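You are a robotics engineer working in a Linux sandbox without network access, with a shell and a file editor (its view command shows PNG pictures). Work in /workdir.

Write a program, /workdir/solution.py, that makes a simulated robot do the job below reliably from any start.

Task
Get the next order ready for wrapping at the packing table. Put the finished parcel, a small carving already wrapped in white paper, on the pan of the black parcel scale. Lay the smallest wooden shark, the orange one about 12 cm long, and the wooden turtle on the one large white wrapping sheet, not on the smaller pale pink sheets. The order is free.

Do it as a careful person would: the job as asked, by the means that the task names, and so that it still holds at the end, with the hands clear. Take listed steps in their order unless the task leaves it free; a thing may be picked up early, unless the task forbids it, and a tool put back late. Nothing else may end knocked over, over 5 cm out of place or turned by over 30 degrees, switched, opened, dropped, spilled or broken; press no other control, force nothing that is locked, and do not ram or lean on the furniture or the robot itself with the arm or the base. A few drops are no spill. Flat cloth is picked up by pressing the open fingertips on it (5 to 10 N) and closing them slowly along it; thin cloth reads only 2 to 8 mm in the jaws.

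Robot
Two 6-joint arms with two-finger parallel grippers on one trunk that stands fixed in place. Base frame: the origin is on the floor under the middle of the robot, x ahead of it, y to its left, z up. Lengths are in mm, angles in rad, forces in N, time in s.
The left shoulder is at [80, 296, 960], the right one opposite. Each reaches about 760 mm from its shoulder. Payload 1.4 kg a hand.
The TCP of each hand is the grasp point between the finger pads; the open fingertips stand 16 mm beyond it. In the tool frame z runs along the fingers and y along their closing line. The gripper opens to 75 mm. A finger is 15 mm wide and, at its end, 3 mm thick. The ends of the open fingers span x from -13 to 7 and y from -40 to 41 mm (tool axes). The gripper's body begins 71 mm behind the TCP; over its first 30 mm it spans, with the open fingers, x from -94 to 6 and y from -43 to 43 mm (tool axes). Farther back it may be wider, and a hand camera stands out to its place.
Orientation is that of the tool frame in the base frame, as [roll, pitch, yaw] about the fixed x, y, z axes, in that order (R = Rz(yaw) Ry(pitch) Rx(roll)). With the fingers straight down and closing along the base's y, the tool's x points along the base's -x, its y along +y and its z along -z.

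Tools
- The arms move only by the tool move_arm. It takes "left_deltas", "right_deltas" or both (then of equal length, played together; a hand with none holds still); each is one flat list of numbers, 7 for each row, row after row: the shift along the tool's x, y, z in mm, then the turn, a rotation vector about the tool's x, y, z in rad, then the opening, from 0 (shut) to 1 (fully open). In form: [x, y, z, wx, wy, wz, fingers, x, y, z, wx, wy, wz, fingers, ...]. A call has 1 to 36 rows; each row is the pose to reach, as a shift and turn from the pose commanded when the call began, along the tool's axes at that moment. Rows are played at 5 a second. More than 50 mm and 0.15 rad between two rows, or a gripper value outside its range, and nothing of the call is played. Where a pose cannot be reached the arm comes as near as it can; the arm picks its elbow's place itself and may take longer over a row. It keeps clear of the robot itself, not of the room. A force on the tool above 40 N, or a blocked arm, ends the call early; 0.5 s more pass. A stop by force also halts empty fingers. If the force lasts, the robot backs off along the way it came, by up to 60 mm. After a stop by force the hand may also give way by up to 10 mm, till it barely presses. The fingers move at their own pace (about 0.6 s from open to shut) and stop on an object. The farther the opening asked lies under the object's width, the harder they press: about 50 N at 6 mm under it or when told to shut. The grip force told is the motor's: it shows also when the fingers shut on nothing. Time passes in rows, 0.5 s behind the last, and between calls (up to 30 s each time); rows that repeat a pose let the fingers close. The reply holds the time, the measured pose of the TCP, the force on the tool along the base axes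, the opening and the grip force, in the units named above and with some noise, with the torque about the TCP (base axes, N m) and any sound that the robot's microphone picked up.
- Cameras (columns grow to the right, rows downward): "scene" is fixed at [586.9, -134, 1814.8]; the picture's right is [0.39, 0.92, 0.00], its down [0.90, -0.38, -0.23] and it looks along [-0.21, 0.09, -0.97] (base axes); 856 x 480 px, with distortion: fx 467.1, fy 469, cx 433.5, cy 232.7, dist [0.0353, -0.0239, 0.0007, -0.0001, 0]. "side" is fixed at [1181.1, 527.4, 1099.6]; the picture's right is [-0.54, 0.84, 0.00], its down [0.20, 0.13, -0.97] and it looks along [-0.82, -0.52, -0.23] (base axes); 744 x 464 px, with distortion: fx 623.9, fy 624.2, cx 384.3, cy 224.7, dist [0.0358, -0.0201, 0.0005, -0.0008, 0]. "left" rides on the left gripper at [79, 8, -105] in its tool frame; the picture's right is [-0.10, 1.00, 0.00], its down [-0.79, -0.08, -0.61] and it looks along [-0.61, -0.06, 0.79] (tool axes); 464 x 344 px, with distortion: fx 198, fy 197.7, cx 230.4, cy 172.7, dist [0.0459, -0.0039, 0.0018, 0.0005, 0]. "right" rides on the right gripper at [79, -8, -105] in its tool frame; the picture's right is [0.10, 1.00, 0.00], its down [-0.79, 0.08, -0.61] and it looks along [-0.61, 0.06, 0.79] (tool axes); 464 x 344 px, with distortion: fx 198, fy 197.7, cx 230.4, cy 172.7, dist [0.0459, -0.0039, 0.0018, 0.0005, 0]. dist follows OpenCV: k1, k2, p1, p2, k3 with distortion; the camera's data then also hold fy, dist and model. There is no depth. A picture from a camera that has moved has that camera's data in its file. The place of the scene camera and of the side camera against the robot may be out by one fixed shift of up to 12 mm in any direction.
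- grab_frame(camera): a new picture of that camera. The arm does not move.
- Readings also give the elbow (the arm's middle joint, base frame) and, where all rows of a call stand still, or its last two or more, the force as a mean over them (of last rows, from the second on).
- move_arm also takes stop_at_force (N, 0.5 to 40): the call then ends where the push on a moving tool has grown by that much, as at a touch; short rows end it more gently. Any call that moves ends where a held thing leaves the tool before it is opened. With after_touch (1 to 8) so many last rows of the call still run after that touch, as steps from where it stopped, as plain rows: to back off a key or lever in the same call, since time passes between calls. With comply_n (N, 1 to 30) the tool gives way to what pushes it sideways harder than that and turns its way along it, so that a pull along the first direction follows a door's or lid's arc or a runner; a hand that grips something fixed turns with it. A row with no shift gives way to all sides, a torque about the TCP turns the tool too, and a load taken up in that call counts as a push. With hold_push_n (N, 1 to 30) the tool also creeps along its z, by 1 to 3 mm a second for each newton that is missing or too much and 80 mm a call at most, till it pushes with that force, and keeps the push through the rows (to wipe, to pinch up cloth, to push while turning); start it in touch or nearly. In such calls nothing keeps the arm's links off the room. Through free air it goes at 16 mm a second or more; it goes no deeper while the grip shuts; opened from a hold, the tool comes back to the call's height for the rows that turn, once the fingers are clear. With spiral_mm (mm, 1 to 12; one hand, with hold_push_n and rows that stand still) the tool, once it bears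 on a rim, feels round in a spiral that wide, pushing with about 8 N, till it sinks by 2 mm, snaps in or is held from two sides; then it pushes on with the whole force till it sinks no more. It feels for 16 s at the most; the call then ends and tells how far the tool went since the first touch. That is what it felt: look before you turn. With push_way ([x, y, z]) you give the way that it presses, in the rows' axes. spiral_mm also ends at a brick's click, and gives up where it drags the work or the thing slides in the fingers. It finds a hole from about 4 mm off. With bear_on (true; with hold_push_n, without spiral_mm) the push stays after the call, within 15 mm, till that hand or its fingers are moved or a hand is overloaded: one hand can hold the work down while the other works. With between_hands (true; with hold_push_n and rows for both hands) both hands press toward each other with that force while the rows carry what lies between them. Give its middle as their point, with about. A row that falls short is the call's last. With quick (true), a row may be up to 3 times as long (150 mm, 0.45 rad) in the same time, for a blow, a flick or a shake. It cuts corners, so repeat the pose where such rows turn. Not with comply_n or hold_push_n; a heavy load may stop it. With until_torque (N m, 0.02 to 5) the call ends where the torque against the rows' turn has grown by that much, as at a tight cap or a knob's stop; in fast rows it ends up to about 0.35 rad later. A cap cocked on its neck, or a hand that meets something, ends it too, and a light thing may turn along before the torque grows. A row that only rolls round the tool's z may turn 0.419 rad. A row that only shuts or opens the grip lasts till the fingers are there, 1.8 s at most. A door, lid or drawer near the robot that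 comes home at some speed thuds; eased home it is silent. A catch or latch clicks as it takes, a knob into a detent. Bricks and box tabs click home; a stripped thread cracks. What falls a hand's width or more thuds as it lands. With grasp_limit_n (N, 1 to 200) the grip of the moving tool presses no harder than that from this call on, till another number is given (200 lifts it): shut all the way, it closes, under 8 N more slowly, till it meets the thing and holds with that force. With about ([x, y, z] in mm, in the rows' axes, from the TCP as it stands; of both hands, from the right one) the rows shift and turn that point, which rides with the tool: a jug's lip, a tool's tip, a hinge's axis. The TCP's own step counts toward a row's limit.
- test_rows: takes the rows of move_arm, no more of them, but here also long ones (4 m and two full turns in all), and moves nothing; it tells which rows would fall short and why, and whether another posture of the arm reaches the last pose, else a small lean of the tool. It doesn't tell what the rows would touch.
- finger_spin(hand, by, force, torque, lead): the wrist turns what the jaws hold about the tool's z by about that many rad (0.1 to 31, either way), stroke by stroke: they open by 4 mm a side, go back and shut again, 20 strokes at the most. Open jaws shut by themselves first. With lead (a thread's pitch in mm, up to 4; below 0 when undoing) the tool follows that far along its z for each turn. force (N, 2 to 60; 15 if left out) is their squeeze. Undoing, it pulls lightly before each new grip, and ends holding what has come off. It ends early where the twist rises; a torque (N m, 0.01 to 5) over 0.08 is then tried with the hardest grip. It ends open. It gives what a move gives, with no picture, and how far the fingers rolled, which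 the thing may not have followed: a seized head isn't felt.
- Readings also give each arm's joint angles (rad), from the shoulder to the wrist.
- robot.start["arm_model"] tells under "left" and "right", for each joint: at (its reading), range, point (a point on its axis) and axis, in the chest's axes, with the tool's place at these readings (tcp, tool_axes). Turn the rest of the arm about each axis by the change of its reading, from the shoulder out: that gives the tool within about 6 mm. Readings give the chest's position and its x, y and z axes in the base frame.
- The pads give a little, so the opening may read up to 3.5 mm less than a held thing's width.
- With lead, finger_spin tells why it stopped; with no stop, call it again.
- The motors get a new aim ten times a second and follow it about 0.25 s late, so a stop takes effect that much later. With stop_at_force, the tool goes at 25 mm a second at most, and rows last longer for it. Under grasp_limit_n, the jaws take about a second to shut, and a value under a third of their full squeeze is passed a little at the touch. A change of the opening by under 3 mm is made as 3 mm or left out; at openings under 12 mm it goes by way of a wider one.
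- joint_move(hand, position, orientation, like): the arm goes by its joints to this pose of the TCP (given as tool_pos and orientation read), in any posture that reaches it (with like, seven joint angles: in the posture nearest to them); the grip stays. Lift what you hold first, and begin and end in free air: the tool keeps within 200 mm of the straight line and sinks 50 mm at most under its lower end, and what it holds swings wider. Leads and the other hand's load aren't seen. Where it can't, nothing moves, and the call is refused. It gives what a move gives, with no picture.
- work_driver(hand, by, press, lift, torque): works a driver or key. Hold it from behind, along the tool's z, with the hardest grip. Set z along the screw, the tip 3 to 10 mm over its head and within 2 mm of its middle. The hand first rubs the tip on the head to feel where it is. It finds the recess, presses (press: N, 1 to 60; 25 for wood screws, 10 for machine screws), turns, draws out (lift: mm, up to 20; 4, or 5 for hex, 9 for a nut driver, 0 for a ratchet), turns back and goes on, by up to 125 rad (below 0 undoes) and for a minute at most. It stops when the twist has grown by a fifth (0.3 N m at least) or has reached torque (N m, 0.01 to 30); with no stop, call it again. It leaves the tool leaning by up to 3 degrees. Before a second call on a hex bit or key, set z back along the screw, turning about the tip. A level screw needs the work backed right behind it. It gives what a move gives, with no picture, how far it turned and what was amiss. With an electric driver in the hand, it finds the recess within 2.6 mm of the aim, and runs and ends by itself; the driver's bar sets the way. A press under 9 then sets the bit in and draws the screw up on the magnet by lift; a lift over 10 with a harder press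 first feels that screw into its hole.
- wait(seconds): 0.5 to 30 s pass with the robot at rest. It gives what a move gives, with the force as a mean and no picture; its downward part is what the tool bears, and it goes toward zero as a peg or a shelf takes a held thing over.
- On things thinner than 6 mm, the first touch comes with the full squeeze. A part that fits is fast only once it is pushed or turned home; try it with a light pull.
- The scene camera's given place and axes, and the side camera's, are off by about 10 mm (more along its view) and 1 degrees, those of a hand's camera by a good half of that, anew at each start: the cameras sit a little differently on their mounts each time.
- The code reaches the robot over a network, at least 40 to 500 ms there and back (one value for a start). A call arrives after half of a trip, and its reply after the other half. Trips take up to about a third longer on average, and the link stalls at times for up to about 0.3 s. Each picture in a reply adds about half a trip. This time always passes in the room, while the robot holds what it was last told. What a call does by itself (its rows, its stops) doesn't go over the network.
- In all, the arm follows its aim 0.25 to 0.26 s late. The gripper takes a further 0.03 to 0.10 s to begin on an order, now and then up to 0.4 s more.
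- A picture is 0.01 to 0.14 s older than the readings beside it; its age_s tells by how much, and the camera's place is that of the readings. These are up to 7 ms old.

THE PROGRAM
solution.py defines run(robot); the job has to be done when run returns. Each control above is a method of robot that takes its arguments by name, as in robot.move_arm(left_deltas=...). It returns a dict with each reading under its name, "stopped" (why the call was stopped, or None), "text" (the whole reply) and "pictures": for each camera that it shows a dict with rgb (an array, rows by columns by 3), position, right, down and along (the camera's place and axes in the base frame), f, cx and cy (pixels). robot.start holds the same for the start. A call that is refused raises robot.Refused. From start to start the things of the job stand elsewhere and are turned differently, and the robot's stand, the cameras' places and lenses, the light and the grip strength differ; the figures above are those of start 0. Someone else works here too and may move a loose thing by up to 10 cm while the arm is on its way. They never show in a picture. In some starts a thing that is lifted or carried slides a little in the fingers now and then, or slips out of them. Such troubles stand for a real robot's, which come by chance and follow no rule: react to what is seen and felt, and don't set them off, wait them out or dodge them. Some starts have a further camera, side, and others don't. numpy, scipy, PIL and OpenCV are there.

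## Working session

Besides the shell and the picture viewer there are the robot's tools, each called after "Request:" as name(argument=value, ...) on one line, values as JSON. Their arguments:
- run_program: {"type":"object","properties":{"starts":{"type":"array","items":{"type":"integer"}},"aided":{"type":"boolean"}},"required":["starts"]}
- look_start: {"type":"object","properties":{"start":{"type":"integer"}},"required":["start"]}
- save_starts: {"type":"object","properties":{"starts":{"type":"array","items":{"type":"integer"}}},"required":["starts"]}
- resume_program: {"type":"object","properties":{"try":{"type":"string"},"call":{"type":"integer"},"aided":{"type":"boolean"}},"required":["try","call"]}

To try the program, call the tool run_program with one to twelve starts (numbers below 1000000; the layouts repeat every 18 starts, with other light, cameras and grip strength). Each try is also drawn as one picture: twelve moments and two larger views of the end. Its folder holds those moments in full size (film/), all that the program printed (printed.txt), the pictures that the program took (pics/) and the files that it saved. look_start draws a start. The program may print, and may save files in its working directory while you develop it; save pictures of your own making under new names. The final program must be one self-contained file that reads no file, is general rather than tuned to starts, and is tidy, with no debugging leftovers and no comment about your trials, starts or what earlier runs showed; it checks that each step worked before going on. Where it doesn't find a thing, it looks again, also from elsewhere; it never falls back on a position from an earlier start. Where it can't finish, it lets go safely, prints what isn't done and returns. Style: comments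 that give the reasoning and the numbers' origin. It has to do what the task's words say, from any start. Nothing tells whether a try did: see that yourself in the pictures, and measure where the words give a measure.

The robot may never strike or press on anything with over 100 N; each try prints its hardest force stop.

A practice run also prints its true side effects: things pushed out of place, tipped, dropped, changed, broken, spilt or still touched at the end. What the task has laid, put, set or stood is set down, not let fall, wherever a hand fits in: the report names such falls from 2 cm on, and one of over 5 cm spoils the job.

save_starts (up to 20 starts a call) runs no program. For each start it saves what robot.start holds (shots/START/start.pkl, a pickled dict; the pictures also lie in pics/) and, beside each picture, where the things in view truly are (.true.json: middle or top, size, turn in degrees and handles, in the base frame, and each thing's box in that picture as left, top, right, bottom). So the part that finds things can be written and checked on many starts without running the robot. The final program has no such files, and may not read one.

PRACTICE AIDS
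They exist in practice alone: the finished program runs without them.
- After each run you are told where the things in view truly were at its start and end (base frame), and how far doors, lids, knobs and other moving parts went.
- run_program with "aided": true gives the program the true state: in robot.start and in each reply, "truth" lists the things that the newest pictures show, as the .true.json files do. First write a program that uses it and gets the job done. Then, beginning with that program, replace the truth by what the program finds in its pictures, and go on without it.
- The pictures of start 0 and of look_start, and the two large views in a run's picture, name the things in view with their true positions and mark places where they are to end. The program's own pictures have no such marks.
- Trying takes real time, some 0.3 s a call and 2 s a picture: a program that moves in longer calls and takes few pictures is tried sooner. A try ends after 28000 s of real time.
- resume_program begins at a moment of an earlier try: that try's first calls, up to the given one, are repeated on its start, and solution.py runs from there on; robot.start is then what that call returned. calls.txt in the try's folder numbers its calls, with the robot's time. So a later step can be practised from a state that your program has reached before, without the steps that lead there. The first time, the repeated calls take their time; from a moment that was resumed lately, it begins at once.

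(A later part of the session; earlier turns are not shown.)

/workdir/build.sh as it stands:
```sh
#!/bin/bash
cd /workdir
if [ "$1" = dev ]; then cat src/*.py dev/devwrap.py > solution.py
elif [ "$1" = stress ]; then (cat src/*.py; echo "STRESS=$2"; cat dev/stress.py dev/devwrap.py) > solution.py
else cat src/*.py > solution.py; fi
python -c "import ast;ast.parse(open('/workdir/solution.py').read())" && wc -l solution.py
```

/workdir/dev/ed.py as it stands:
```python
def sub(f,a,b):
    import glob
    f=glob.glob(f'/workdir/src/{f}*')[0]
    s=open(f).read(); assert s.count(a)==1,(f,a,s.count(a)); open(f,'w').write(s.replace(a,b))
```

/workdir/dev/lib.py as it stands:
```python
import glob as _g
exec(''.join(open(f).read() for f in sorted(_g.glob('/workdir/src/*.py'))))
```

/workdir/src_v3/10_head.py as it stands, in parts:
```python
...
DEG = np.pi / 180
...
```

Request:
run_program(starts=[103,26,104,105,106,107,108,109], aided=true)

```text
start 103: the program ran to its end; ended at 234 s after 157 calls; force stops 0; side effects: none; picture: runs/016_start103/film.png
truly, at the start (base frame, mm): carving wrapped in paper middle [641.0, -248.0, 766.0], turned -51.0 degrees; parcel scale pan top [447.0, -300.0, 767.0], turned -90.0 degrees; wooden orange shark carving middle [456.0, 342.0, 768.0], turned -24.0 degrees; white wrapping sheet middle [565.0, 49.0, 750.0], its own corners [[414.0, 248.0, 750.0], [448.0, -174.0, 750.0], [685.0, -157.0, 750.0], [717.0, 270.0, 751.0]], 100% lying open; wooden turtle carving middle [471.0, 529.0, 762.0], turned -71.0 degrees; parcel scale tare button middle [343.0, -355.0, 764.0], slid to -0.0 (shut 0.0, open 2.0); parcel scale middle [430.0, -300.0, 757.0], turned -90.0 degrees; large sealed carton middle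 [656.0, -597.0, 885.0], turned -86.0 degrees; wooden pale shark carving middle [652.0, 352.0, 781.0], turned 18.0 degrees; wooden humpback whale carving middle [666.0, 329.0, 769.0], turned 19.0 degrees
truly, at the end (base frame, mm): carving wrapped in paper middle [447.0, -293.0, 782.0], turned -90.0 degrees; parcel scale pan top [447.0, -300.0, 767.0], turned -90.0 degrees; wooden orange shark carving middle [527.0, 22.0, 768.0], turned -61.0 degrees; white wrapping sheet middle [565.0, 49.0, 750.0], its own corners [[414.0, 248.0, 750.0], [448.0, -174.0, 750.0], [685.0, -157.0, 750.0], [717.0, 270.0, 751.0]], 100% lying open; wooden turtle carving middle [523.0, 169.0, 762.0], turned -153.0 degrees; parcel scale tare button middle [343.0, -355.0, 764.0], slid to -0.0 (shut 0.0, open 2.0); parcel scale middle [430.0, -300.0, 757.0], turned -90.0 degrees
truly, parts that move: parcel scale tare button slides from 0 (shut) to 2 (open) mm: -0 at the start, -0 to -0 on the way, -0 at the end; tall table carton front long flap turns from 0 (shut) to 110 (open) degrees: -0 at the start, -0 to -0 on the way, -0 at the end; tall table carton second short flap turns from 0 (shut) to 110 (open) degrees: -0 at the start, -0 to -0 on the way, -0 at the end; tall table carton first short flap turns from 0 (shut) to 110 (open) degrees: -0 at the start, -0 to -0 on the way, -0 at the end; flat table carton front long flap turns from 0 (shut) to 110 (open) degrees: -0 at the start, -0 to -0 on the way, -0 at the end; flat table carton second short flap turns from 0 (shut) to 110 (open) degrees: -0 at the start, -0 to -0 on the way, -0 at the end; tall table carton back long flap turns from 0 (shut) to 110 (open) degrees: -0 at the start, -0 to -0 on the way, -0 at the end
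parcel: it slipped out of the fingers
Done: the parcel is on the scale, the shark and the turtle are on the white sheet.

start 26: the program ran to its end; ended at 244 s after 147 calls; force stops 0; side effects: none; picture: runs/016_start26/film.png
truly, at the start (base frame, mm): carving wrapped in paper middle [705.0, -290.0, 766.0], turned -29.0 degrees; parcel scale pan top [447.0, -300.0, 767.0], turned -90.0 degrees; wooden orange shark carving middle [438.0, 333.0, 768.0], turned 62.0 degrees; white wrapping sheet middle [565.0, 49.0, 750.0], its own corners [[414.0, 248.0, 750.0], [448.0, -174.0, 750.0], [685.0, -157.0, 750.0], [717.0, 270.0, 751.0]], 100% lying open; wooden turtle carving middle [446.0, 502.0, 762.0], turned 80.0 degrees; parcel scale tare button middle [343.0, -355.0, 764.0], slid to -0.0 (shut 0.0, open 2.0); parcel scale middle [430.0, -300.0, 757.0], turned -90.0 degrees; wooden pale shark carving middle [652.0, 352.0, 781.0], turned 18.0 degrees; wooden humpback whale carving middle [666.0, 329.0, 769.0], turned 19.0 degrees; wooden dark shark carving middle [675.0, 387.0, 764.0], turned 7.0 degrees; large sealed carton middle [656.0, -597.0, 885.0], turned -86.0 degrees
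truly, at the end (base frame, mm): carving wrapped in paper middle [450.0, -296.0, 783.0], turned 0.0 degrees; parcel scale pan top [447.0, -300.0, 767.0], turned -90.0 degrees; wooden orange shark carving middle [522.0, 24.0, 768.0], turned -42.0 degrees; white wrapping sheet middle [565.0, 49.0, 750.0], its own corners [[414.0, 248.0, 750.0], [448.0, -174.0, 750.0], [685.0, -157.0, 750.0], [717.0, 270.0, 751.0]], 100% lying open; wooden turtle carving middle [507.0, 147.0, 762.0], turned 79.0 degrees; parcel scale tare button middle [343.0, -355.0, 764.0], slid to -0.0 (shut 0.0, open 2.0); parcel scale middle [430.0, -300.0, 757.0], turned -90.0 degrees
truly, parts that move: parcel scale tare button slides from 0 (shut) to 2 (open) mm: -0 at the start, -0 to -0 on the way, -0 at the end; tall table carton front long flap turns from 0 (shut) to 110 (open) degrees: -0 at the start, -0 to -0 on the way, -0 at the end; tall table carton second short flap turns from 0 (shut) to 110 (open) degrees: -0 at the start, -0 to -0 on the way, -0 at the end; tall table carton first short flap turns from 0 (shut) to 110 (open) degrees: -0 at the start, -0 to -0 on the way, -0 at the end; tall table carton back long flap turns from 0 (shut) to 110 (open) degrees: -0 at the start, -0 to -0 on the way, -0 at the end; flat table carton front long flap turns from 0 (shut) to 110 (open) degrees: -0 at the start, -0 to -0 on the way, -0 at the end; flat table carton second short flap turns from 0 (shut) to 110 (open) degrees: -0 at the start, -0 to -0 on the way, -0 at the end
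parcel: it doesn't lie still
Done: the parcel is on the scale, the shark and the turtle are on the white sheet.

start 104: the program ran to its end; ended at 209 s after 133 calls; force stops 0; side effects: none; picture: runs/016_start104/film.png
truly, at the start (base frame, mm): carving wrapped in paper middle [627.0, -222.0, 766.0], turned 163.0 degrees; parcel scale pan top [397.0, -300.0, 767.0], turned -90.0 degrees; wooden orange shark carving middle [369.0, 357.0, 768.0], turned 18.0 degrees; white wrapping sheet middle [515.0, 49.0, 750.0], its own corners [[364.0, 248.0, 750.0], [398.0, -174.0, 750.0], [635.0, -157.0, 750.0], [667.0, 270.0, 751.0]], 100% lying open; wooden turtle carving middle [415.0, 502.0, 762.0], turned 71.0 degrees; parcel scale tare button middle [293.0, -355.0, 764.0], slid to -0.0 (shut 0.0, open 2.0); parcel scale middle [380.0, -300.0, 757.0], turned -90.0 degrees; wooden pale shark carving middle [602.0, 352.0, 781.0], turned 18.0 degrees; wooden humpback whale carving middle [616.0, 329.0, 769.0], turned 19.0 degrees; large sealed carton middle [606.0, -597.0, 885.0], turned -86.0 degrees; wooden dark shark carving middle [625.0, 387.0, 764.0], turned 7.0 degrees
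truly, at the end (base frame, mm): carving wrapped in paper middle [397.0, -300.0, 782.0], turned 89.0 degrees; parcel scale pan top [397.0, -300.0, 767.0], turned -90.0 degrees; wooden orange shark carving middle [463.0, 11.0, 768.0], turned 80.0 degrees; white wrapping sheet middle [515.0, 49.0, 750.0], its own corners [[364.0, 248.0, 750.0], [398.0, -174.0, 750.0], [635.0, -157.0, 750.0], [667.0, 270.0, 751.0]], 100% lying open; wooden turtle carving middle [470.0, 154.0, 762.0], turned 34.0 degrees; parcel scale tare button middle [293.0, -355.0, 764.0], slid to -0.0 (shut 0.0, open 2.0); parcel scale middle [379.0, -300.0, 757.0], turned -90.0 degrees; large sealed carton middle [606.0, -597.0, 885.0], turned -86.0 degrees
truly, parts that move: parcel scale tare button slides from 0 (shut) to 2 (open) mm: -0 at the start, -0 to -0 on the way, -0 at the end; tall table carton front long flap turns from 0 (shut) to 110 (open) degrees: -0 at the start, -0 to -0 on the way, -0 at the end; tall table carton second short flap turns from 0 (shut) to 110 (open) degrees: -0 at the start, -0 to -0 on the way, -0 at the end; tall table carton first short flap turns from 0 (shut) to 110 (open) degrees: -0 at the start, -0 to -0 on the way, -0 at the end; flat table carton front long flap turns from 0 (shut) to 110 (open) degrees: -0 at the start, -0 to -0 on the way, -0 at the end; tall table carton back long flap turns from 0 (shut) to 110 (open) degrees: -0 at the start, -0 to -0 on the way, -0 at the end; flat table carton second short flap turns from 0 (shut) to 110 (open) degrees: -0 at the start, -0 to -0 on the way, -0 at the end
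Done: the parcel is on the scale, the shark and the turtle are on the white sheet.

start 105: the program ran to its end; ended at 266 s after 150 calls; force stops 0; side effects: none; picture: runs/016_start105/film.png
truly, at the start (base frame, mm): carving wrapped in paper middle [568.0, -299.0, 766.0], turned -92.0 degrees; parcel scale pan top [397.0, -300.0, 767.0], turned -90.0 degrees; wooden orange shark carving middle [362.0, 366.0, 768.0], turned 175.0 degrees; white wrapping sheet middle [515.0, 49.0, 750.0], its own corners [[364.0, 248.0, 750.0], [398.0, -174.0, 750.0], [635.0, -157.0, 750.0], [667.0, 270.0, 751.0]], 100% lying open; wooden turtle carving middle [384.0, 499.0, 762.0], turned 62.0 degrees; parcel scale tare button middle [293.0, -355.0, 764.0], slid to -0.0 (shut 0.0, open 2.0); parcel scale middle [380.0, -300.0, 757.0], turned -90.0 degrees; wooden pale shark carving middle [602.0, 352.0, 781.0], turned 18.0 degrees; wooden humpback whale carving middle [616.0, 329.0, 769.0], turned 19.0 degrees; large sealed carton middle [606.0, -597.0, 885.0], turned -86.0 degrees; wooden dark shark carving middle [625.0, 387.0, 764.0], turned 7.0 degrees
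truly, at the end (base frame, mm): carving wrapped in paper middle [402.0, -303.0, 783.0], turned 4.0 degrees; parcel scale pan top [397.0, -300.0, 767.0], turned -90.0 degrees; wooden orange shark carving middle [472.0, -15.0, 768.0], turned -103.0 degrees; white wrapping sheet middle [515.0, 49.0, 750.0], its own corners [[364.0, 248.0, 750.0], [398.0, -174.0, 750.0], [635.0, -157.0, 750.0], [667.0, 270.0, 751.0]], 100% lying open; wooden turtle carving middle [456.0, 139.0, 762.0], turned 72.0 degrees; parcel scale tare button middle [293.0, -355.0, 764.0], slid to -0.0 (shut 0.0, open 2.0); parcel scale middle [380.0, -300.0, 757.0], turned -90.0 degrees; large sealed carton middle [606.0, -597.0, 885.0], turned -86.0 degrees
truly, parts that move: parcel scale tare button slides from 0 (shut) to 2 (open) mm: -0 at the start, -0 to -0 on the way, -0 at the end; tall table carton front long flap turns from 0 (shut) to 110 (open) degrees: -0 at the start, -0 to -0 on the way, -0 at the end; tall table carton second short flap turns from 0 (shut) to 110 (open) degrees: -0 at the start, -0 to -0 on the way, -0 at the end; tall table carton first short flap turns from 0 (shut) to 110 (open) degrees: -0 at the start, -0 to -0 on the way, -0 at the end; tall table carton back long flap turns from 0 (shut) to 110 (open) degrees: -0 at the start, -0 to -0 on the way, -0 at the end; flat table carton second short flap turns from 0 (shut) to 110 (open) degrees: -0 at the start, -0 to -0 on the way, -0 at the end; flat table carton front long flap turns from 0 (shut) to 110 (open) degrees: -0 at the start, -0 to -0 on the way, -0 at the end
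parcel: it is no longer where it was
Done: the parcel is on the scale, the shark and the turtle are on the white sheet.

start 106: the program ran to its end; ended at 231 s after 143 calls; force stops 0; side effects: none; picture: runs/016_start106/film.png
truly, at the start (base frame, mm): carving wrapped in paper middle [569.0, -237.0, 766.0], turned 136.0 degrees; parcel scale pan top [397.0, -300.0, 767.0], turned -90.0 degrees; wooden orange shark carving middle [368.0, 306.0, 768.0], turned -1.0 degrees; white wrapping sheet middle [515.0, 49.0, 750.0], its own corners [[364.0, 248.0, 750.0], [398.0, -174.0, 750.0], [635.0, -157.0, 750.0], [667.0, 270.0, 751.0]], 100% lying open; wooden turtle carving middle [382.0, 467.0, 762.0], turned -32.0 degrees; parcel scale tare button middle [293.0, -355.0, 764.0], slid to -0.0 (shut 0.0, open 2.0); parcel scale middle [380.0, -300.0, 757.0], turned -90.0 degrees; large sealed carton middle [606.0, -597.0, 885.0], turned -86.0 degrees; wooden pale shark carving middle [602.0, 352.0, 781.0], turned 18.0 degrees; wooden humpback whale carving middle [616.0, 329.0, 769.0], turned 19.0 degrees
truly, at the end (base frame, mm): carving wrapped in paper middle [394.0, -300.0, 782.0], turned 89.0 degrees; parcel scale pan top [397.0, -300.0, 767.0], turned -90.0 degrees; wooden orange shark carving middle [466.0, -13.0, 768.0], turned 79.0 degrees; white wrapping sheet middle [515.0, 49.0, 750.0], its own corners [[364.0, 248.0, 750.0], [398.0, -174.0, 750.0], [635.0, -157.0, 750.0], [667.0, 270.0, 751.0]], 100% lying open; wooden turtle carving middle [455.0, 141.0, 762.0], turned 77.0 degrees; parcel scale tare button middle [293.0, -355.0, 764.0], slid to -0.0 (shut 0.0, open 2.0); parcel scale middle [380.0, -300.0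, 757.0], turned -90.0 degrees; large sealed carton middle [606.0, -597.0, 885.0], turned -86.0 degrees
truly, parts that move: parcel scale tare button slides from 0 (shut) to 2 (open) mm: -0 at the start, -0 to -0 on the way, -0 at the end; tall table carton front long flap turns from 0 (shut) to 110 (open) degrees: -0 at the start, -0 to -0 on the way, -0 at the end; tall table carton second short flap turns from 0 (shut) to 110 (open) degrees: -0 at the start, -0 to -0 on the way, -0 at the end; tall table carton first short flap turns from 0 (shut) to 110 (open) degrees: -0 at the start, -0 to -0 on the way, -0 at the end; flat table carton front long flap turns from 0 (shut) to 110 (open) degrees: -0 at the start, -0 to -0 on the way, -0 at the end; tall table carton back long flap turns from 0 (shut) to 110 (open) degrees: -0 at the start, -0 to -0 on the way, -0 at the end; flat table carton second short flap turns from 0 (shut) to 110 (open) degrees: -0 at the start, -0 to -0 on the way, -0 at the end
turtle: it is no longer where it was
Done: the parcel is on the scale, the shark and the turtle are on the white sheet.

start 107: the program ran to its end; ended at 253 s after 138 calls; force stops 0; side effects: none; picture: runs/016_start107/film.png
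truly, at the start (base frame, mm): carving wrapped in paper middle [665.0, -262.0, 766.0], turned -175.0 degrees; parcel scale pan top [447.0, -300.0, 767.0], turned -90.0 degrees; wooden orange shark carving middle [400.0, 388.0, 768.0], turned 77.0 degrees; white wrapping sheet middle [565.0, 49.0, 750.0], its own corners [[414.0, 248.0, 750.0], [448.0, -174.0, 750.0], [685.0, -157.0, 750.0], [717.0, 270.0, 751.0]], 100% lying open; wooden turtle carving middle [438.0, 530.0, 762.0], turned -37.0 degrees; parcel scale tare button middle [343.0, -355.0, 764.0], slid to -0.0 (shut 0.0, open 2.0); parcel scale middle [430.0, -300.0, 757.0], turned -90.0 degrees; large sealed carton middle [656.0, -597.0, 885.0], turned -86.0 degrees
truly, at the end (base frame, mm): carving wrapped in paper middle [447.0, -301.0, 782.0], turned 179.0 degrees; parcel scale pan top [447.0, -300.0, 767.0], turned -90.0 degrees; wooden orange shark carving middle [529.0, -17.0, 768.0], turned -58.0 degrees; white wrapping sheet middle [565.0, 49.0, 750.0], its own corners [[414.0, 248.0, 750.0], [448.0, -174.0, 750.0], [685.0, -157.0, 750.0], [717.0, 270.0, 751.0]], 100% lying open; wooden turtle carving middle [509.0, 156.0, 762.0], turned 76.0 degrees; parcel scale tare button middle [343.0, -355.0, 764.0], slid to -0.0 (shut 0.0, open 2.0); parcel scale middle [430.0, -300.0, 757.0], turned -90.0 degrees
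truly, parts that move: parcel scale tare button slides from 0 (shut) to 2 (open) mm: -0 at the start, -0 to -0 on the way, -0 at the end; tall table carton front long flap turns from 0 (shut) to 110 (open) degrees: -0 at the start, -0 to -0 on the way, -0 at the end; tall table carton back long flap turns from 0 (shut) to 110 (open) degrees: -0 at the start, -0 to -0 on the way, -0 at the end; flat table carton second short flap turns from 0 (shut) to 110 (open) degrees: -0 at the start, -0 to -0 on the way, -0 at the end; flat table carton front long flap turns from 0 (shut) to 110 (open) degrees: -0 at the start, -0 to -0 on the way, -0 at the end; flat table carton back long flap turns from 0 (shut) to 110 (open) degrees: -0 at the start, -0 to -0 on the way, -0 at the end
Done: the parcel is on the scale, the shark and the turtle are on the white sheet.

start 108: the program ran to its end; ended at 251 s after 159 calls; force stops 0; side effects: none; picture: runs/016_start108/film.png
truly, at the start (base frame, mm): carving wrapped in paper middle [634.0, -265.0, 766.0], turned 22.0 degrees; parcel scale pan top [447.0, -300.0, 767.0], turned -90.0 degrees; wooden orange shark carving middle [451.0, 328.0, 768.0], turned 2.0 degrees; white wrapping sheet middle [565.0, 49.0, 750.0], its own corners [[414.0, 248.0, 750.0], [448.0, -174.0, 750.0], [685.0, -157.0, 750.0], [717.0, 270.0, 751.0]], 100% lying open; wooden turtle carving middle [448.0, 418.0, 762.0], turned 173.0 degrees; parcel scale tare button middle [343.0, -355.0, 764.0], slid to -0.0 (shut 0.0, open 2.0); parcel scale middle [430.0, -300.0, 757.0], turned -90.0 degrees; large sealed carton middle [656.0, -597.0, 885.0], turned -86.0 degrees
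truly, at the end (base frame, mm): carving wrapped in paper middle [445.0, -295.0, 782.0], turned 1.0 degrees; parcel scale pan top [447.0, -300.0, 767.0], turned -90.0 degrees; wooden orange shark carving middle [527.0, -6.0, 768.0], turned -60.0 degrees; white wrapping sheet middle [559.0, 54.0, 750.0], its own corners [[403.0, 249.0, 750.0], [447.0, -172.0, 750.0], [684.0, -150.0, 750.0], [706.0, 278.0, 751.0]], 100% lying open; wooden turtle carving middle [499.0, 134.0, 762.0], turned 74.0 degrees; parcel scale tare button middle [343.0, -355.0, 764.0], slid to -0.0 (shut 0.0, open 2.0); parcel scale middle [430.0, -300.0, 757.0], turned -90.0 degrees
truly, parts that move: parcel scale tare button slides from 0 (shut) to 2 (open) mm: -0 at the start, -0 to -0 on the way, -0 at the end; tall table carton front long flap turns from 0 (shut) to 110 (open) degrees: -0 at the start, -0 to -0 on the way, -0 at the end; tall table carton second short flap turns from 0 (shut) to 110 (open) degrees: -0 at the start, -0 to -0 on the way, -0 at the end; tall table carton first short flap turns from 0 (shut) to 110 (open) degrees: -0 at the start, -0 to -0 on the way, -0 at the end; tall table carton back long flap turns from 0 (shut) to 110 (open) degrees: -0 at the start, -0 to -0 on the way, -0 at the end; flat table carton second short flap turns from 0 (shut) to 110 (open) degrees: -0 at the start, -0 to -0 on the way, -0 at the end; flat table carton front long flap turns from 0 (shut) to 110 (open) degrees: -0 at the start, -0 to -0 on the way, -0 at the end
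parcel: it is no longer where it was
Done: the parcel is on the scale, the shark and the turtle are on the white sheet.

start 109: the program ran to its end; ended at 181 s after 132 calls; force stops 0; side effects: none; picture: runs/016_start109/film.png
truly, at the start (base frame, mm): carving wrapped in paper middle [642.0, -261.0, 766.0], turned -169.0 degrees; parcel scale pan top [397.0, -300.0, 767.0], turned -90.0 degrees; wooden orange shark carving middle [401.0, 328.0, 768.0], turned 2.0 degrees; white wrapping sheet middle [515.0, 49.0, 750.0], its own corners [[364.0, 248.0, 750.0], [398.0, -174.0, 750.0], [635.0, -157.0, 750.0], [667.0, 270.0, 751.0]], 100% lying open; wooden turtle carving middle [409.0, 421.0, 762.0], turned -18.0 degrees; parcel scale tare button middle [293.0, -355.0, 764.0], slid to -0.0 (shut 0.0, open 2.0); parcel scale middle [380.0, -300.0, 757.0], turned -90.0 degrees; large sealed carton middle [606.0, -597.0, 885.0], turned -86.0 degrees; wooden humpback whale carving middle [616.0, 329.0, 769.0], turned 19.0 degrees; wooden pale shark carving middle [602.0, 352.0, 781.0], turned 18.0 degrees
truly, at the end (base frame, mm): carving wrapped in paper middle [399.0, -295.0, 783.0], turned 90.0 degrees; parcel scale pan top [397.0, -300.0, 767.0], turned -90.0 degrees; wooden orange shark carving middle [460.0, 16.0, 768.0], turned 82.0 degrees; white wrapping sheet middle [515.0, 49.0, 750.0], its own corners [[363.0, 248.0, 750.0], [398.0, -174.0, 750.0], [635.0, -157.0, 750.0], [666.0, 271.0, 751.0]], 100% lying open; wooden turtle carving middle [464.0, 176.0, 762.0], turned -13.0 degrees; parcel scale tare button middle [293.0, -355.0, 764.0], slid to -0.0 (shut 0.0, open 2.0); parcel scale middle [380.0, -300.0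, 757.0], turned -90.0 degrees; large sealed carton middle [606.0, -597.0, 885.0], turned -86.0 degrees
truly, parts that move: parcel scale tare button slides from 0 (shut) to 2 (open) mm: -0 at the start, -0 to -0 on the way, -0 at the end; tall table carton front long flap turns from 0 (shut) to 110 (open) degrees: -0 at the start, -0 to -0 on the way, -0 at the end; tall table carton second short flap turns from 0 (shut) to 110 (open) degrees: -0 at the start, -0 to -0 on the way, -0 at the end; tall table carton first short flap turns from 0 (shut) to 110 (open) degrees: -0 at the start, -0 to -0 on the way, -0 at the end; tall table carton back long flap turns from 0 (shut) to 110 (open) degrees: -0 at the start, -0 to -0 on the way, -0 at the end; flat table carton second short flap turns from 0 (shut) to 110 (open) degrees: -0 at the start, -0 to -0 on the way, -0 at the end; flat table carton front long flap turns from 0 (shut) to 110 (open) degrees: -0 at the start, -0 to -0 on the way, -0 at the end
Done: the parcel is on the scale, the shark and the turtle are on the white sheet.
```

```bash
cd /workdir; python dev/track.py 016; python dev/tell.py 016_start26 sight,move,grip 10 24 | cut -c1-200; python dev/tell.py 016_start105 sight,grip 10 30 | cut -c1-200; python dev/gs.py 016 turtle shark parcel | tail -30; python dev/sl.py 016 | tail
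```

```text
016_start26 high {'parcel': 43, 'shark': 38, 'turtle': 41} pan miss [3 4] sheet [0 0] scale [0 0]
016_start103 high {'parcel': 49, 'shark': 38, 'turtle': 26} pan miss [0 7] sheet [0 0] scale [0 0] 
    #24 parcel fell [636, -249, 791, -51, 1]->[636, -245, 766, -47, 0]
016_start104 high {'parcel': 50, 'shark': 35, 'turtle': 35} pan miss [1 0] sheet [0 0] scale [-1  0]
016_start105 high {'parcel': 48, 'shark': 36, 'turtle': 34} pan miss [ 5 -3] sheet [0 0] scale [0 0] 
    #16 parcel moved [568, -299, 766, -92, 0]->[650, -339, 766, -91, 0] 
    #143 parcel moved [415, -303, 786, 4, 8]->[402, -303, 786, 4, 7]
016_start106 high {'parcel': 48, 'shark': 36, 'turtle': 36} pan miss [-3  0] sheet [0 0] scale [0 0] 
    #94 turtle moved [382, 467, 762, -32, 1]->[377, 410, 762, -30, 1]
016_start107 high {'parcel': 48, 'shark': 31, 'turtle': 37} pan miss [ 0 -1] sheet [0 0] scale [0 0]
016_start108 high {'parcel': 58, 'shark': 37, 'turtle': 37} pan miss [-2  5] sheet [-6  5] scale [0 0] 
    #17 parcel moved [634, -265, 766, 22, 0]->[636, -318, 766, 27, 0]
016_start109 high {'parcel': 49, 'shark': 38, 'turtle': 36} pan miss [2 5] sheet [0 0] scale [0 0]
10    move r [ 383.5 -266.9  965.    -0.     0.     0. ] err [ 0.6 -1.5  1.  -0.1  0.4 -0.3]
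11 sight scale exp [ 408.5 -286.9  750. ] -0.7 seen [ 426.5 -296.4  742.3] 1.1 0.89 slant [-0.9 -3.6] 0.52 true [430.0, -300.0] -90.0
11 grip l parcel 3333.3 None
11 grip r parcel 8.4 [ 20.4   1.4  24.4 180.   40.    5. ]
12    move r [ 495.  -257.7  917.7  -15.    18.4    2.8] err [ 0.9 -3.3  5.5 -0.5  0.2  0.7]
13    move r [ 605.8 -246.9  869.4  -29.9   40.     5. ] err [-3.2 -0.6 -4.3  0.6 -0.5 -0.8]
14 sight parcel exp [ 698.7 -286.3  750. ] 150.1 seen [ 721.  -293.7  745.6] 150.8 0.79 slant [-0.2 -2.4] 0.59 true [705.0, -290.0] -29.0
14 grip r parcel 13.6 [ 20.4   1.4  24.4 180.   40.    5. ]
15    move r [ 627.6 -255.5  865.   -29.2   40.     5. ] err [ 2.1  1.7  3.  -0.6  1.   0.7]
16 sight parcel exp [ 721.  -293.7  745.6] 150.8 seen [ 705.7 -292.3  752.3] 151.9 0.83 slant [ 0.2 -3.9] 0.6 true [705.0, -290.0] -29.0
16 grip r parcel 8.2 [ 20.4   1.4  24.4 180.   40.    5. ]
17    move r [ 611.6 -255.9  871.8  -28.1   40.     5. ] err [ -1.7   0.1 -15.5   0.9  -1.6  -2.2]
18 sight parcel exp [ 705.7 -292.3  752.3] 151.9 seen [ 718.1 -296.1  749.7] 151.1 0.76 slant [ 0.3 -2.2] 0.57 true [705.0, -290.0] -29.0
18 grip r parcel 12.8 [ 20.4   1.4  24.4 180.   40.    5. ]
19    move r [ 624.5 -258.5  869.2  -28.9   40.     5. ] err [ 2.   1.5 13.5 -1.   1.6  1.8]
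20 sight parcel exp [ 718.1 -296.1  749.7] 151.1 seen [ 706.4 -292.3  752.2] 149.5 0.81 slant [-0.7 -3.6] 0.61 true [705.0, -290.0] -29.0
20 grip r parcel 9.0 [ 20.4   1.4  24.4 180.   40.    5. ]
21    move r [ 440.8 -333.5 1000.   -31.    43.3    8.6] err [ 5.2 -2.4  1.  -0.3 -0.1  0.2]
22    move r [ 255. -410. 1000.  -20.    0.    0.] err [-2.9  2.   1.8  0.4 -0.2  0.1]
23 grip l shark 3.2 [-7.   0.  20.6  0.  30.   0. ]
23 grip r shark 3333.3 None
24    move l [293.5 406.3 933.8  61.4  30.    0. ] err [ 2.8  0.6  0.9 -0.5 -0.4 -0.8]
10 sight scale exp [ 365.2 -293.7  750. ] -1.4 seen [ 375.4 -297.4  744.1] -0.9 0.90 slant [ 0.3 -2.1] 0.55 true [380.0, -300.0] -90.0
10 grip l parcel 3333.3 None
10 grip r parcel 2.5 [ -0.  -1.  24. 180.   0.  -5.]
13 sight parcel exp [ 560.5 -295.2  750. ] -93.2 seen [ 567.7 -306.3  751.1] -92.8 0.82 slant [ 2.3 -1.3] 0.68 true [568.0, -299.0] -92.0
13 grip r parcel 1.9 [ -0.  -1.  24. 180.   0.  -5.]
15 sight parcel exp [ 567.7 -306.3  751.1] -92.8 seen [ 566.9 -300.   750.6] -93.2 0.89 slant [-0.1 -2.1] 0.68 true [568.0, -299.0] -92.0
17 sight parcel exp [ 566.9 -300.   750.6] -93.2 seen None 0.24 slant [-0.1 -2.1] 0.68 true [650.0, -339.0] -91.0
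22 grip l shark 2.7 [ -3.5   0.   20.4 180.  -10.    0. ]
22 grip r shark 3333.3 None
26 sight shark exp [362.7 377.  750. ] 175.0 seen [356.  365.5 752.6] 179.8 0.99 slant [ 0.9 -0.3] 0.69 true [362.0, 366.0] 175.0
26 grip l shark 2.3 [ -3.5   0.   20.4 180.  -10.    0. ]
28 sight shark exp [356.  365.5 752.6] 179.8 seen [355.4 364.2 754.3] 179.8 0.97 slant [ 1.8 -0.4] 0.69 true [362.0, 366.0] 175.0
turtle
   016_103#84 tips 2.7 2.7 loc -3.3 -1.1 lean 11 rise -2.1 w 45.2 next 44.7 
   016_107#103 tips 2.9 3.1 loc -2.0 -2.3 lean 1 rise -1.2 w 45.1 next 45.1 
   016_104#105 tips 3.1 3.3 loc -3.4 0.1 lean 0 rise -0.3 w 45.5 next 45.5 
   016_108#80 tips 3.6 3.9 loc -1.5 0.2 lean 1 rise -2.6 w 45.2 next 45.2 
   016_105#81 tips 3.2 3.9 loc -6.8 1.2 lean 0 rise -0.9 w 45.3 next 45.3 
   016_106#114 tips 3.8 3.9 loc -2.2 0.9 lean 1 rise -0.8 w 45.3 next 45.3 
   016_26#75 tips 4.4 4.4 loc -3.4 -1.5 lean 1 rise -3.6 w 45.6 next 45.6 
   016_109#105 tips 4.6 4.7 loc -2.6 1.1 lean 0 rise -2.1 w 45.2 next 45.2 
shark
   016_104#65 tips 2.7 2.8 loc 1.2 2.6 lean -5 rise -1.3 w 21.8 next 21.8 
   016_108#37 tips 3.3 3.3 loc -0.5 0.9 lean 30 rise 0.2 w 22.1 next 22.1 
   016_106#61 tips 3.2 3.4 loc -0.5 0.1 lean -11 rise -0.6 w 21.7 next 21.7 
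   016_109#64 tips 3.9 3.9 loc 2.3 4.1 lean -5 rise -1.8 w 21.8 next 21.8 
   016_105#42 tips 4.1 4.3 loc -6.2 -1.1 lean -8 rise -2.2 w 21.8 next 21.8 
   016_103#42 tips 4.5 4.6 loc 1.3 2.6 lean 25 rise -0.5 w 21.3 next 21.3 
   016_26#34 tips 4.7 4.9 loc 1.3 0.5 lean 25 rise 0.0 w 21.9 next 21.9 
   016_107#62 tips 5.2 5.2 loc -2.8 -1.3 lean 30 rise -0.1 w 21.1 next 21.1 
parcel
   016_104#22 tips 5.0 5.3 loc -1.5 -3.0 lean 30 rise -3.3 w 49.6 next 49.6 
   016_109#22 tips 8.9 9.5 loc 1.8 5.2 lean 30 rise -0.3 w 49.5 next 49.5 
   016_106#21 tips 10.1 10.3 loc 2.6 2.9 lean 15 rise 0.4 w 49.6 next 49.6 
   016_107#22 tips 10.5 10.6 loc -1.0 -1.3 lean 35 rise -1.6 w 49.6 next 49.6 
   016_103#127 tips 8.3 11.3 loc 7.0 2.6 lean 38 rise -0.5 w 50.7 next 50.7 
   016_26#118 tips 9.0 11.8 loc 14.4 1.1 lean 39 rise -0.9 w 50.1 next 50.1 
   016_108#126 tips 7.5 11.8 loc -12.6 -1.1 lean 31 rise -1.6 w 50.4 next 50.4 
   016_103#22 tips 9.7 13.0 loc 14.6 -1.4 lean 38 rise -1.6 w 51.2 next 51.0 
   016_105#122 tips 7.2 18.2 loc -6.7 -6.4 lean 30 rise 0.3 w 55.2 next 53.0 
016_start103 parcel 22 drop 0/0 2/25 48/0
016_start103 turtle 84 drop 0/0 13/2 14/13 12/20 12/17 12/17 12/26 12/19 11/19 12/16 11/13 12/12 11/11 12/7 12/4 12/2 12/2 11/2 11/2 11/1 10/1 10/1 11/1
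25
```

```bash
cd /workdir; grep -c "no grip can" runs/*/printed.txt | grep -v ":0"; python dev/track.py 01 2>/dev/null | grep "moved" | grep -v "TEST" | awk '{print}' | head -70
```

```text
runs/009_start11/printed.txt:3
runs/011_start21/printed.txt:5
    #61 turtle moved [446, 502, 762, 80, 1]->[482, 445, 762, 78, 1]
    #17 parcel moved [635, -240, 766, 179, 0]->[645, -325, 766, 177, 0]
    #128 turtle moved [340, 378, 762, -19, 1]->[402, 377, 762, -35, 1]
    #16 parcel moved [610, -335, 766, 151, 0]->[686, -374, 766, 151, 0] 
    #17 parcel moved [635, -240, 766, 179, 0]->[614, -297, 766, 180, 0]
    #180 turtle moved [575, 445, 762, 38, 1]->[588, 448, 762, 34, 0] 
    #198 turtle moved [590, 449, 762, 35, 1]->[604, 451, 762, 30, 0] 
    #17 parcel moved [642, -313, 766, 148, 0]->[724, -312, 766, 147, 0]
    #25 parcel moved [627, -267, 768, 22, 2]->[564, -142, 811, -30, 4]
    #26 parcel moved [698, -291, 766, -28, 0]->[548, -179, 770, -20, 1] 
    #26 sheet moved [565, 49, 750, 0, 0]->[556, 66, 750, 0, 0] 
    #71 parcel moved [546, -176, 772, -21, 2]->[546, -119, 783, -31, 3] 
    #73 sheet moved [555, 77, 750, 0, 0]->[541, 87, 750, 0, 0] 
    #76 sheet moved [534, 92, 750, 0, 0]->[523, 100, 750, 0, 0] 
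    #113 parcel moved [535, -120, 778, -31, 2]->[559, -102, 799, 25, 1]
    #43 parcel moved [570, -217, 770, 163, 2]->[559, -176, 795, -151, 2] 
    #110 parcel moved [556, -168, 772, -151, 3]->[608, -120, 814, -170, 1] 
    #148 parcel moved [588, -124, 770, -170, 2]->[508, -66, 801, 179, 1]
    #24 parcel moved [560, -300, 773, -92, 1]->[537, -164, 808, -123, 3] 
    #69 parcel moved [523, -164, 771, -122, 2]->[518, -142, 794, -153, 0]
    #23 parcel moved [603, -335, 770, 151, 2]->[521, -184, 792, 100, 3] 
    #60 parcel moved [512, -187, 774, 99, 2]->[505, -130, 799, 131, 2]
    #23 parcel moved [585, -297, 772, 177, 2]->[575, -168, 795, -180, 1] 
    #81 parcel moved [571, -170, 775, -179, 2]->[508, -125, 803, -143, 1]
    #24 parcel moved [637, -313, 769, 148, 2]->[659, -163, 818, 177, 3] 
    #76 parcel moved [650, -165, 768, 178, 2]->[609, -123, 802, 177, 2]
    #32 parcel moved [602, -334, 770, 151, 2]->[621, -175, 816, 152, 0] 
    #79 parcel moved [611, -174, 769, 151, 2]->[595, -111, 803, 160, 0] 
    #129 parcel moved [594, -105, 770, 161, 2]->[546, -72, 806, -151, 2]
    #24 parcel moved [626, -266, 770, 21, 2]->[563, -138, 813, -30, 4] 
    #74 parcel moved [559, -139, 771, -30, 2]->[544, -111, 801, -21, 1] 
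    #124 parcel moved [535, -113, 772, -18, 2]->[544, -98, 794, 14, 1]
    #23 parcel moved [604, -334, 770, 151, 2]->[504, -164, 798, 142, 1] 
    #71 parcel moved [502, -163, 775, 142, 2]->[504, -113, 808, -166, 1] 
    #119 parcel moved [501, -111, 778, -166, 2]->[505, -45, 810, -157, 2] 
    #23 parcel moved [586, -300, 772, 177, 2]->[588, -173, 808, 149, 2] 
    #69 parcel moved [581, -176, 775, 149, 2]->[515, -141, 795, 159, 2] 
    #119 parcel moved [512, -140, 772, 160, 2]->[546, -65, 810, -169, 1]
    #24 parcel moved [636, -312, 769, 148, 2]->[659, -165, 819, 176, 3] 
    #72 parcel moved [648, -163, 768, 177, 2]->[607, -123, 802, 177, 2] 
    #123 parcel moved [607, -124, 769, 176, 2]->[548, -90, 803, 141, 1]
    #97 turtle moved [370, 485, 762, -169, 1]->[407, 402, 762, -170, 1]
    #101 turtle moved [348, 461, 762, -4, 1]->[381, 381, 762, 1, 1]
    #166 parcel moved [450, -296, 783, -82, 2]->[383, -284, 780, -82, 2]
    #16 parcel moved [568, -299, 766, -92, 0]->[650, -339, 766, -91, 0] 
    #143 parcel moved [415, -303, 786, 4, 8]->[402, -303, 786, 4, 7]
    #94 turtle moved [382, 467, 762, -32, 1]->[377, 410, 762, -30, 1]
    #17 parcel moved [634, -265, 766, 22, 0]->[636, -318, 766, 27, 0]
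```

```bash
cd /workdir; cat runs/011_start21/printed.txt; python dev/tell.py 011_start21 sight,grip,survey 0 400 | grep -i parcel | cut -c1-220 | head -20; cat dev/feas.py
```

```text
parcel: it is no longer where it was
shark: TEST shifted by [-65. -67.]
turtle: TEST let go
parcel: no grip can be reached
parcel: no grip can be reached
parcel: no grip can be reached
parcel: no grip can be reached
parcel: no grip can be reached
Not done: the parcel is not in its place
5 survey [('scale', [436.0, -295.0, 750.0], np.float64(-0.9)), ('parcel', [635.0, -235.0, 750.0], np.float64(178.4)), ('shark', [468.0, 330.0, 750.0], np.float64(167.9)), ('turtle', [567.0, 531.0, 750.0], np.float64(-128
11 grip l parcel 3333.3 None
11 grip r parcel 1.9 [  7.6  -0.   25.1 180.   30.    0. ]
14 sight parcel exp [ 627.4 -239.2  750. ] 178.4 seen [ 636.4 -234.4  749.5] -176.0 0.93 slant [-1.5 -0.6] 0.66 true [635.0, -240.0] 179.0
14 grip r parcel 2.1 [  7.6  -0.   25.1 180.   30.    0. ]
16 sight parcel exp [ 636.4 -234.4  749.5] -176.0 seen [ 637.2 -236.7  749.6] -176.4 0.92 slant [-2.1 -0.1] 0.64 true [635.0, -240.0] 179.0
18 sight parcel exp [ 637.2 -236.7  749.6] -176.4 seen None 0.33 slant [-2.1 -0.1] 0.64 true [645.0, -325.0] 177.0
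22 survey [('scale', [428.0, -299.0, 750.0], np.float64(-0.8)), ('parcel', [637.0, -324.0, 750.0], np.float64(176.9)), ('shark', [460.0, 326.0, 750.0], np.float64(168.0)), ('turtle', [559.0, 527.0, 750.0], np.float64(-12
54 survey [('scale', [429.0, -300.0, 750.0], np.float64(-0.9)), ('parcel', [638.0, -325.0, 750.0], np.float64(176.8)), ('shark', [402.0, 259.0, 750.0], np.float64(170.9)), ('turtle', [560.0, 525.0, 750.0], np.float64(-12
82 survey [('scale', [435.0, -300.0, 750.0], np.float64(-0.9)), ('parcel', [644.0, -325.0, 750.0], np.float64(177.2)), ('shark', [408.0, 259.0, 750.0], np.float64(171.0)), ('turtle', [528.0, 93.0, 750.0], np.float64(156.
85 grip l parcel 3333.3 None
85 grip r parcel 3333.3 None
88 survey [('scale', [427.0, -299.0, 750.0], np.float64(-0.9)), ('parcel', [636.0, -324.0, 750.0], np.float64(177.1)), ('shark', [399.0, 260.0, 750.0], np.float64(170.9)), ('turtle', [520.0, 94.0, 750.0], np.float64(157.
127 survey [('scale', [430.0, -300.0, 750.0], np.float64(-0.9)), ('parcel', [638.0, -325.0, 750.0], np.float64(177.0)), ('shark', [511.0, -33.0, 750.0], np.float64(131.6)), ('turtle', [523.0, 92.0, 750.0], np.float64(157
130 grip l parcel 3333.3 None
130 grip r parcel 3333.3 None
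133 survey [('scale', [428.0, -298.0, 750.0], np.float64(-0.9)), ('parcel', [637.0, -323.0, 750.0], np.float64(176.9)), ('shark', [510.0, -31.0, 750.0], np.float64(131.7)), ('turtle', [521.0, 94.0, 750.0], np.float64(157
136 grip l parcel 3333.3 None
136 grip r parcel 3333.3 None
139 survey [('scale', [428.0, -298.0, 750.0], np.float64(-0.9)), ('parcel', [636.0, -324.0, 750.0], np.float64(176.9)), ('shark', [510.0, -32.0, 750.0], np.float64(131.8)), ('turtle', [521.0, 94.0, 750.0], np.float64(157
"""feas.py thing n : grips after a shift of up to 100 mm"""
import sys;sys.path.insert(0,'/workdir/dev')
from util import *
import lib,copy
from lib import *
from multiprocessing import Pool
TH={t.name:t for t in (SHARK,TURTLE,PARCEL,SCALE)};th=TH[sys.argv[1]]
for c in sys.argv[3:]: exec(c,lib.__dict__)
S={}
for c in pickle.load(open('/workdir/dev/scene.pkl','rb')):
    if c['name'][0]=='0': S.setdefault(int(c['name'].split('start')[1].split('#')[0])%18,c)
class R: start=shot(0)[0]
def one(k):
    c=S[k];T=c['truth'];o=lib.ORDER;lib.ORDER=ORDER;t=lib.Table(lib.View(c['pic']),SCENE_DOUBT)
    tr=np.array([*T[th.name]['centre'][:2],750.]);t.shift=tr-t.poses[th].at;p0=t.where(th);rng=np.random.default_rng(k);out=[]
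    if th is not PARCEL:
        pass
    arms=[lib.Arm(R,s) for s in PARKED]
    while len(out)<int(sys.argv[2]):
        a=rng.uniform(0,2*np.pi);d=rng.uniform(50,100);p=Pose.lying(*(p0.at[:2]+d*np.array([np.cos(a),np.sin(a)])),p0.yaw+rng.uniform(-.3,.3))
        pts=p.place(th.footprint)
        if t.gaps(pts,0,[th])<5 or t.read(t.top,pts).min()<0: continue
        t.enter(th,p);cost=min(lib.choose_grip(a,t,th)[0] for a in arms)
        out.append((k,*p.at[:2],np.degrees(wrap(p.yaw,np.pi)),cost,t.gaps(pts,0,[th]),T['scale']['centre'][0]))
    return out
if __name__=='__main__':
    with Pool(2) as p: A=np.array(sum(p.map(one,sorted(S)),[]))
    print(len(A),'impossible',(A[:,4]>3000).sum(),'hard',((A[:,4]>25)&(A[:,4]<3000)).sum());print(A[A[:,4]>3000].astype(int).tolist())
```

```bash
cd /workdir; export OMP_NUM_THREADS=1 OPENBLAS_NUM_THREADS=1; python - <<'EOF'
import sys;sys.path.insert(0,'/workdir/dev')
from ed import sub
sub('70','''            if number > 0 and np.linalg.norm(off) < 12 and turned < 6 * DEG:
''','''            # The joints' play alone makes two looks differ by up to 15 mm.
            if number > 0 and np.linalg.norm(off) < 6 * (number + 1) and turned < 6 * DEG:
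''')
EOF
time python dev/feas.py parcel 20
```

```text
360 impossible 0 hard 12
[]
real	2m32.874s
user	5m0.128s
sys	0m1.186s
```

```bash
cd /workdir; export OMP_NUM_THREADS=1 OPENBLAS_NUM_THREADS=1; time python dev/feas.py turtle 15; time python dev/feas.py shark 10
```

```text
270 impossible 0 hard 1
[]
180 impossible 0 hard 0
[]
real	2m8.540s
user	4m9.330s
sys	0m0.837s

real	1m55.363s
user	3m41.938s
sys	0m0.815s
```

```bash
cd /workdir; ./build.sh; awk 'length>120 {print FILENAME": "FNR": "length": "$0}' src/*.py; python -m pyflakes solution.py 2>&1 | head; python -m pycodestyle --max-line-length=120 solution.py 2>&1 | head -30; grep -n "TABLE_Z =" -A1 solution.py
```

```text
1217 solution.py
src/15_things.py: 85: 122: PARCEL = Thing("parcel", [Shape(PARCEL_PARTS, {"paper": 0.03}, box((-58, 58), 47, (26, 27), 3), faint=True)], (0.66, 0.7),
src/20_view.py: 88: 126:     """Sharp edges as complex numbers: their strength (0 to 1), and their angle doubled, so that either side may be the paler.
src/30_fit.py: 103: 123:         by_shift = np.stack([((view.project(points + axis) - pixels) * normals).sum(axis=1) for axis in np.eye(3)], axis=1)
src/30_fit.py: 139: 129:     plans = [(channels(plan), factor) for plan, factor in edge_plans(shape, view, level_grid(near[0] + dx, near[1] + dy, level))]
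src/30_fit.py: 184: 121:             guesses, areas = [], [(rough.at, shape.radius / 2.5, rough.yaw + flip) for rough in roughs for flip in flips]
src/40_table.py: 45: 126:     whiteness = cv2.GaussianBlur(whiteness, (0, 0), 1.5)[tuple(ndimage.distance_transform_edt(~core, return_indices=True)[1])]
src/40_table.py: 181: 127:         on_scale = SCALE in self.poses and (np.abs(self.where(SCALE).local(point)[:2]) < SCALE.footprint.max(axis=0)[:2]).all()
src/60_plan.py: 20: 129:     return np.array([[x, side * y, z, 3] for x, y, z in ((-5, half, 14), (5, half, 14), (-20, half + 6, -11), (4, half + 6, -11))
src/60_plan.py: 82: 126:     cost = cost[near] + hardship(arm, table, stances, tips, but) + hardship(arm, table, raised(stances, CARRY), tips, but) / 3
src/60_plan.py: 117: 134:     dx, dy, turned, high = np.array(list(product(steps, steps, (0.5, 0, 1), {0, 0 if over_table else abs(goal[2] - start[2]) / 2}))).T
src/70_job.py: 61: 128:         self.travel(arm, np.r_[expected.at + [-25, 20, 215], 0, 0, 0])      # the whole scale in view, the hand above the carton
python3.13: No module named pyflakes
python3.13: No module named pycodestyle
18:TABLE_Z = 750.0                   # the table's top; each grip feels for it again
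19-UP = np.array([0.0, 0.0, 1.0])
```

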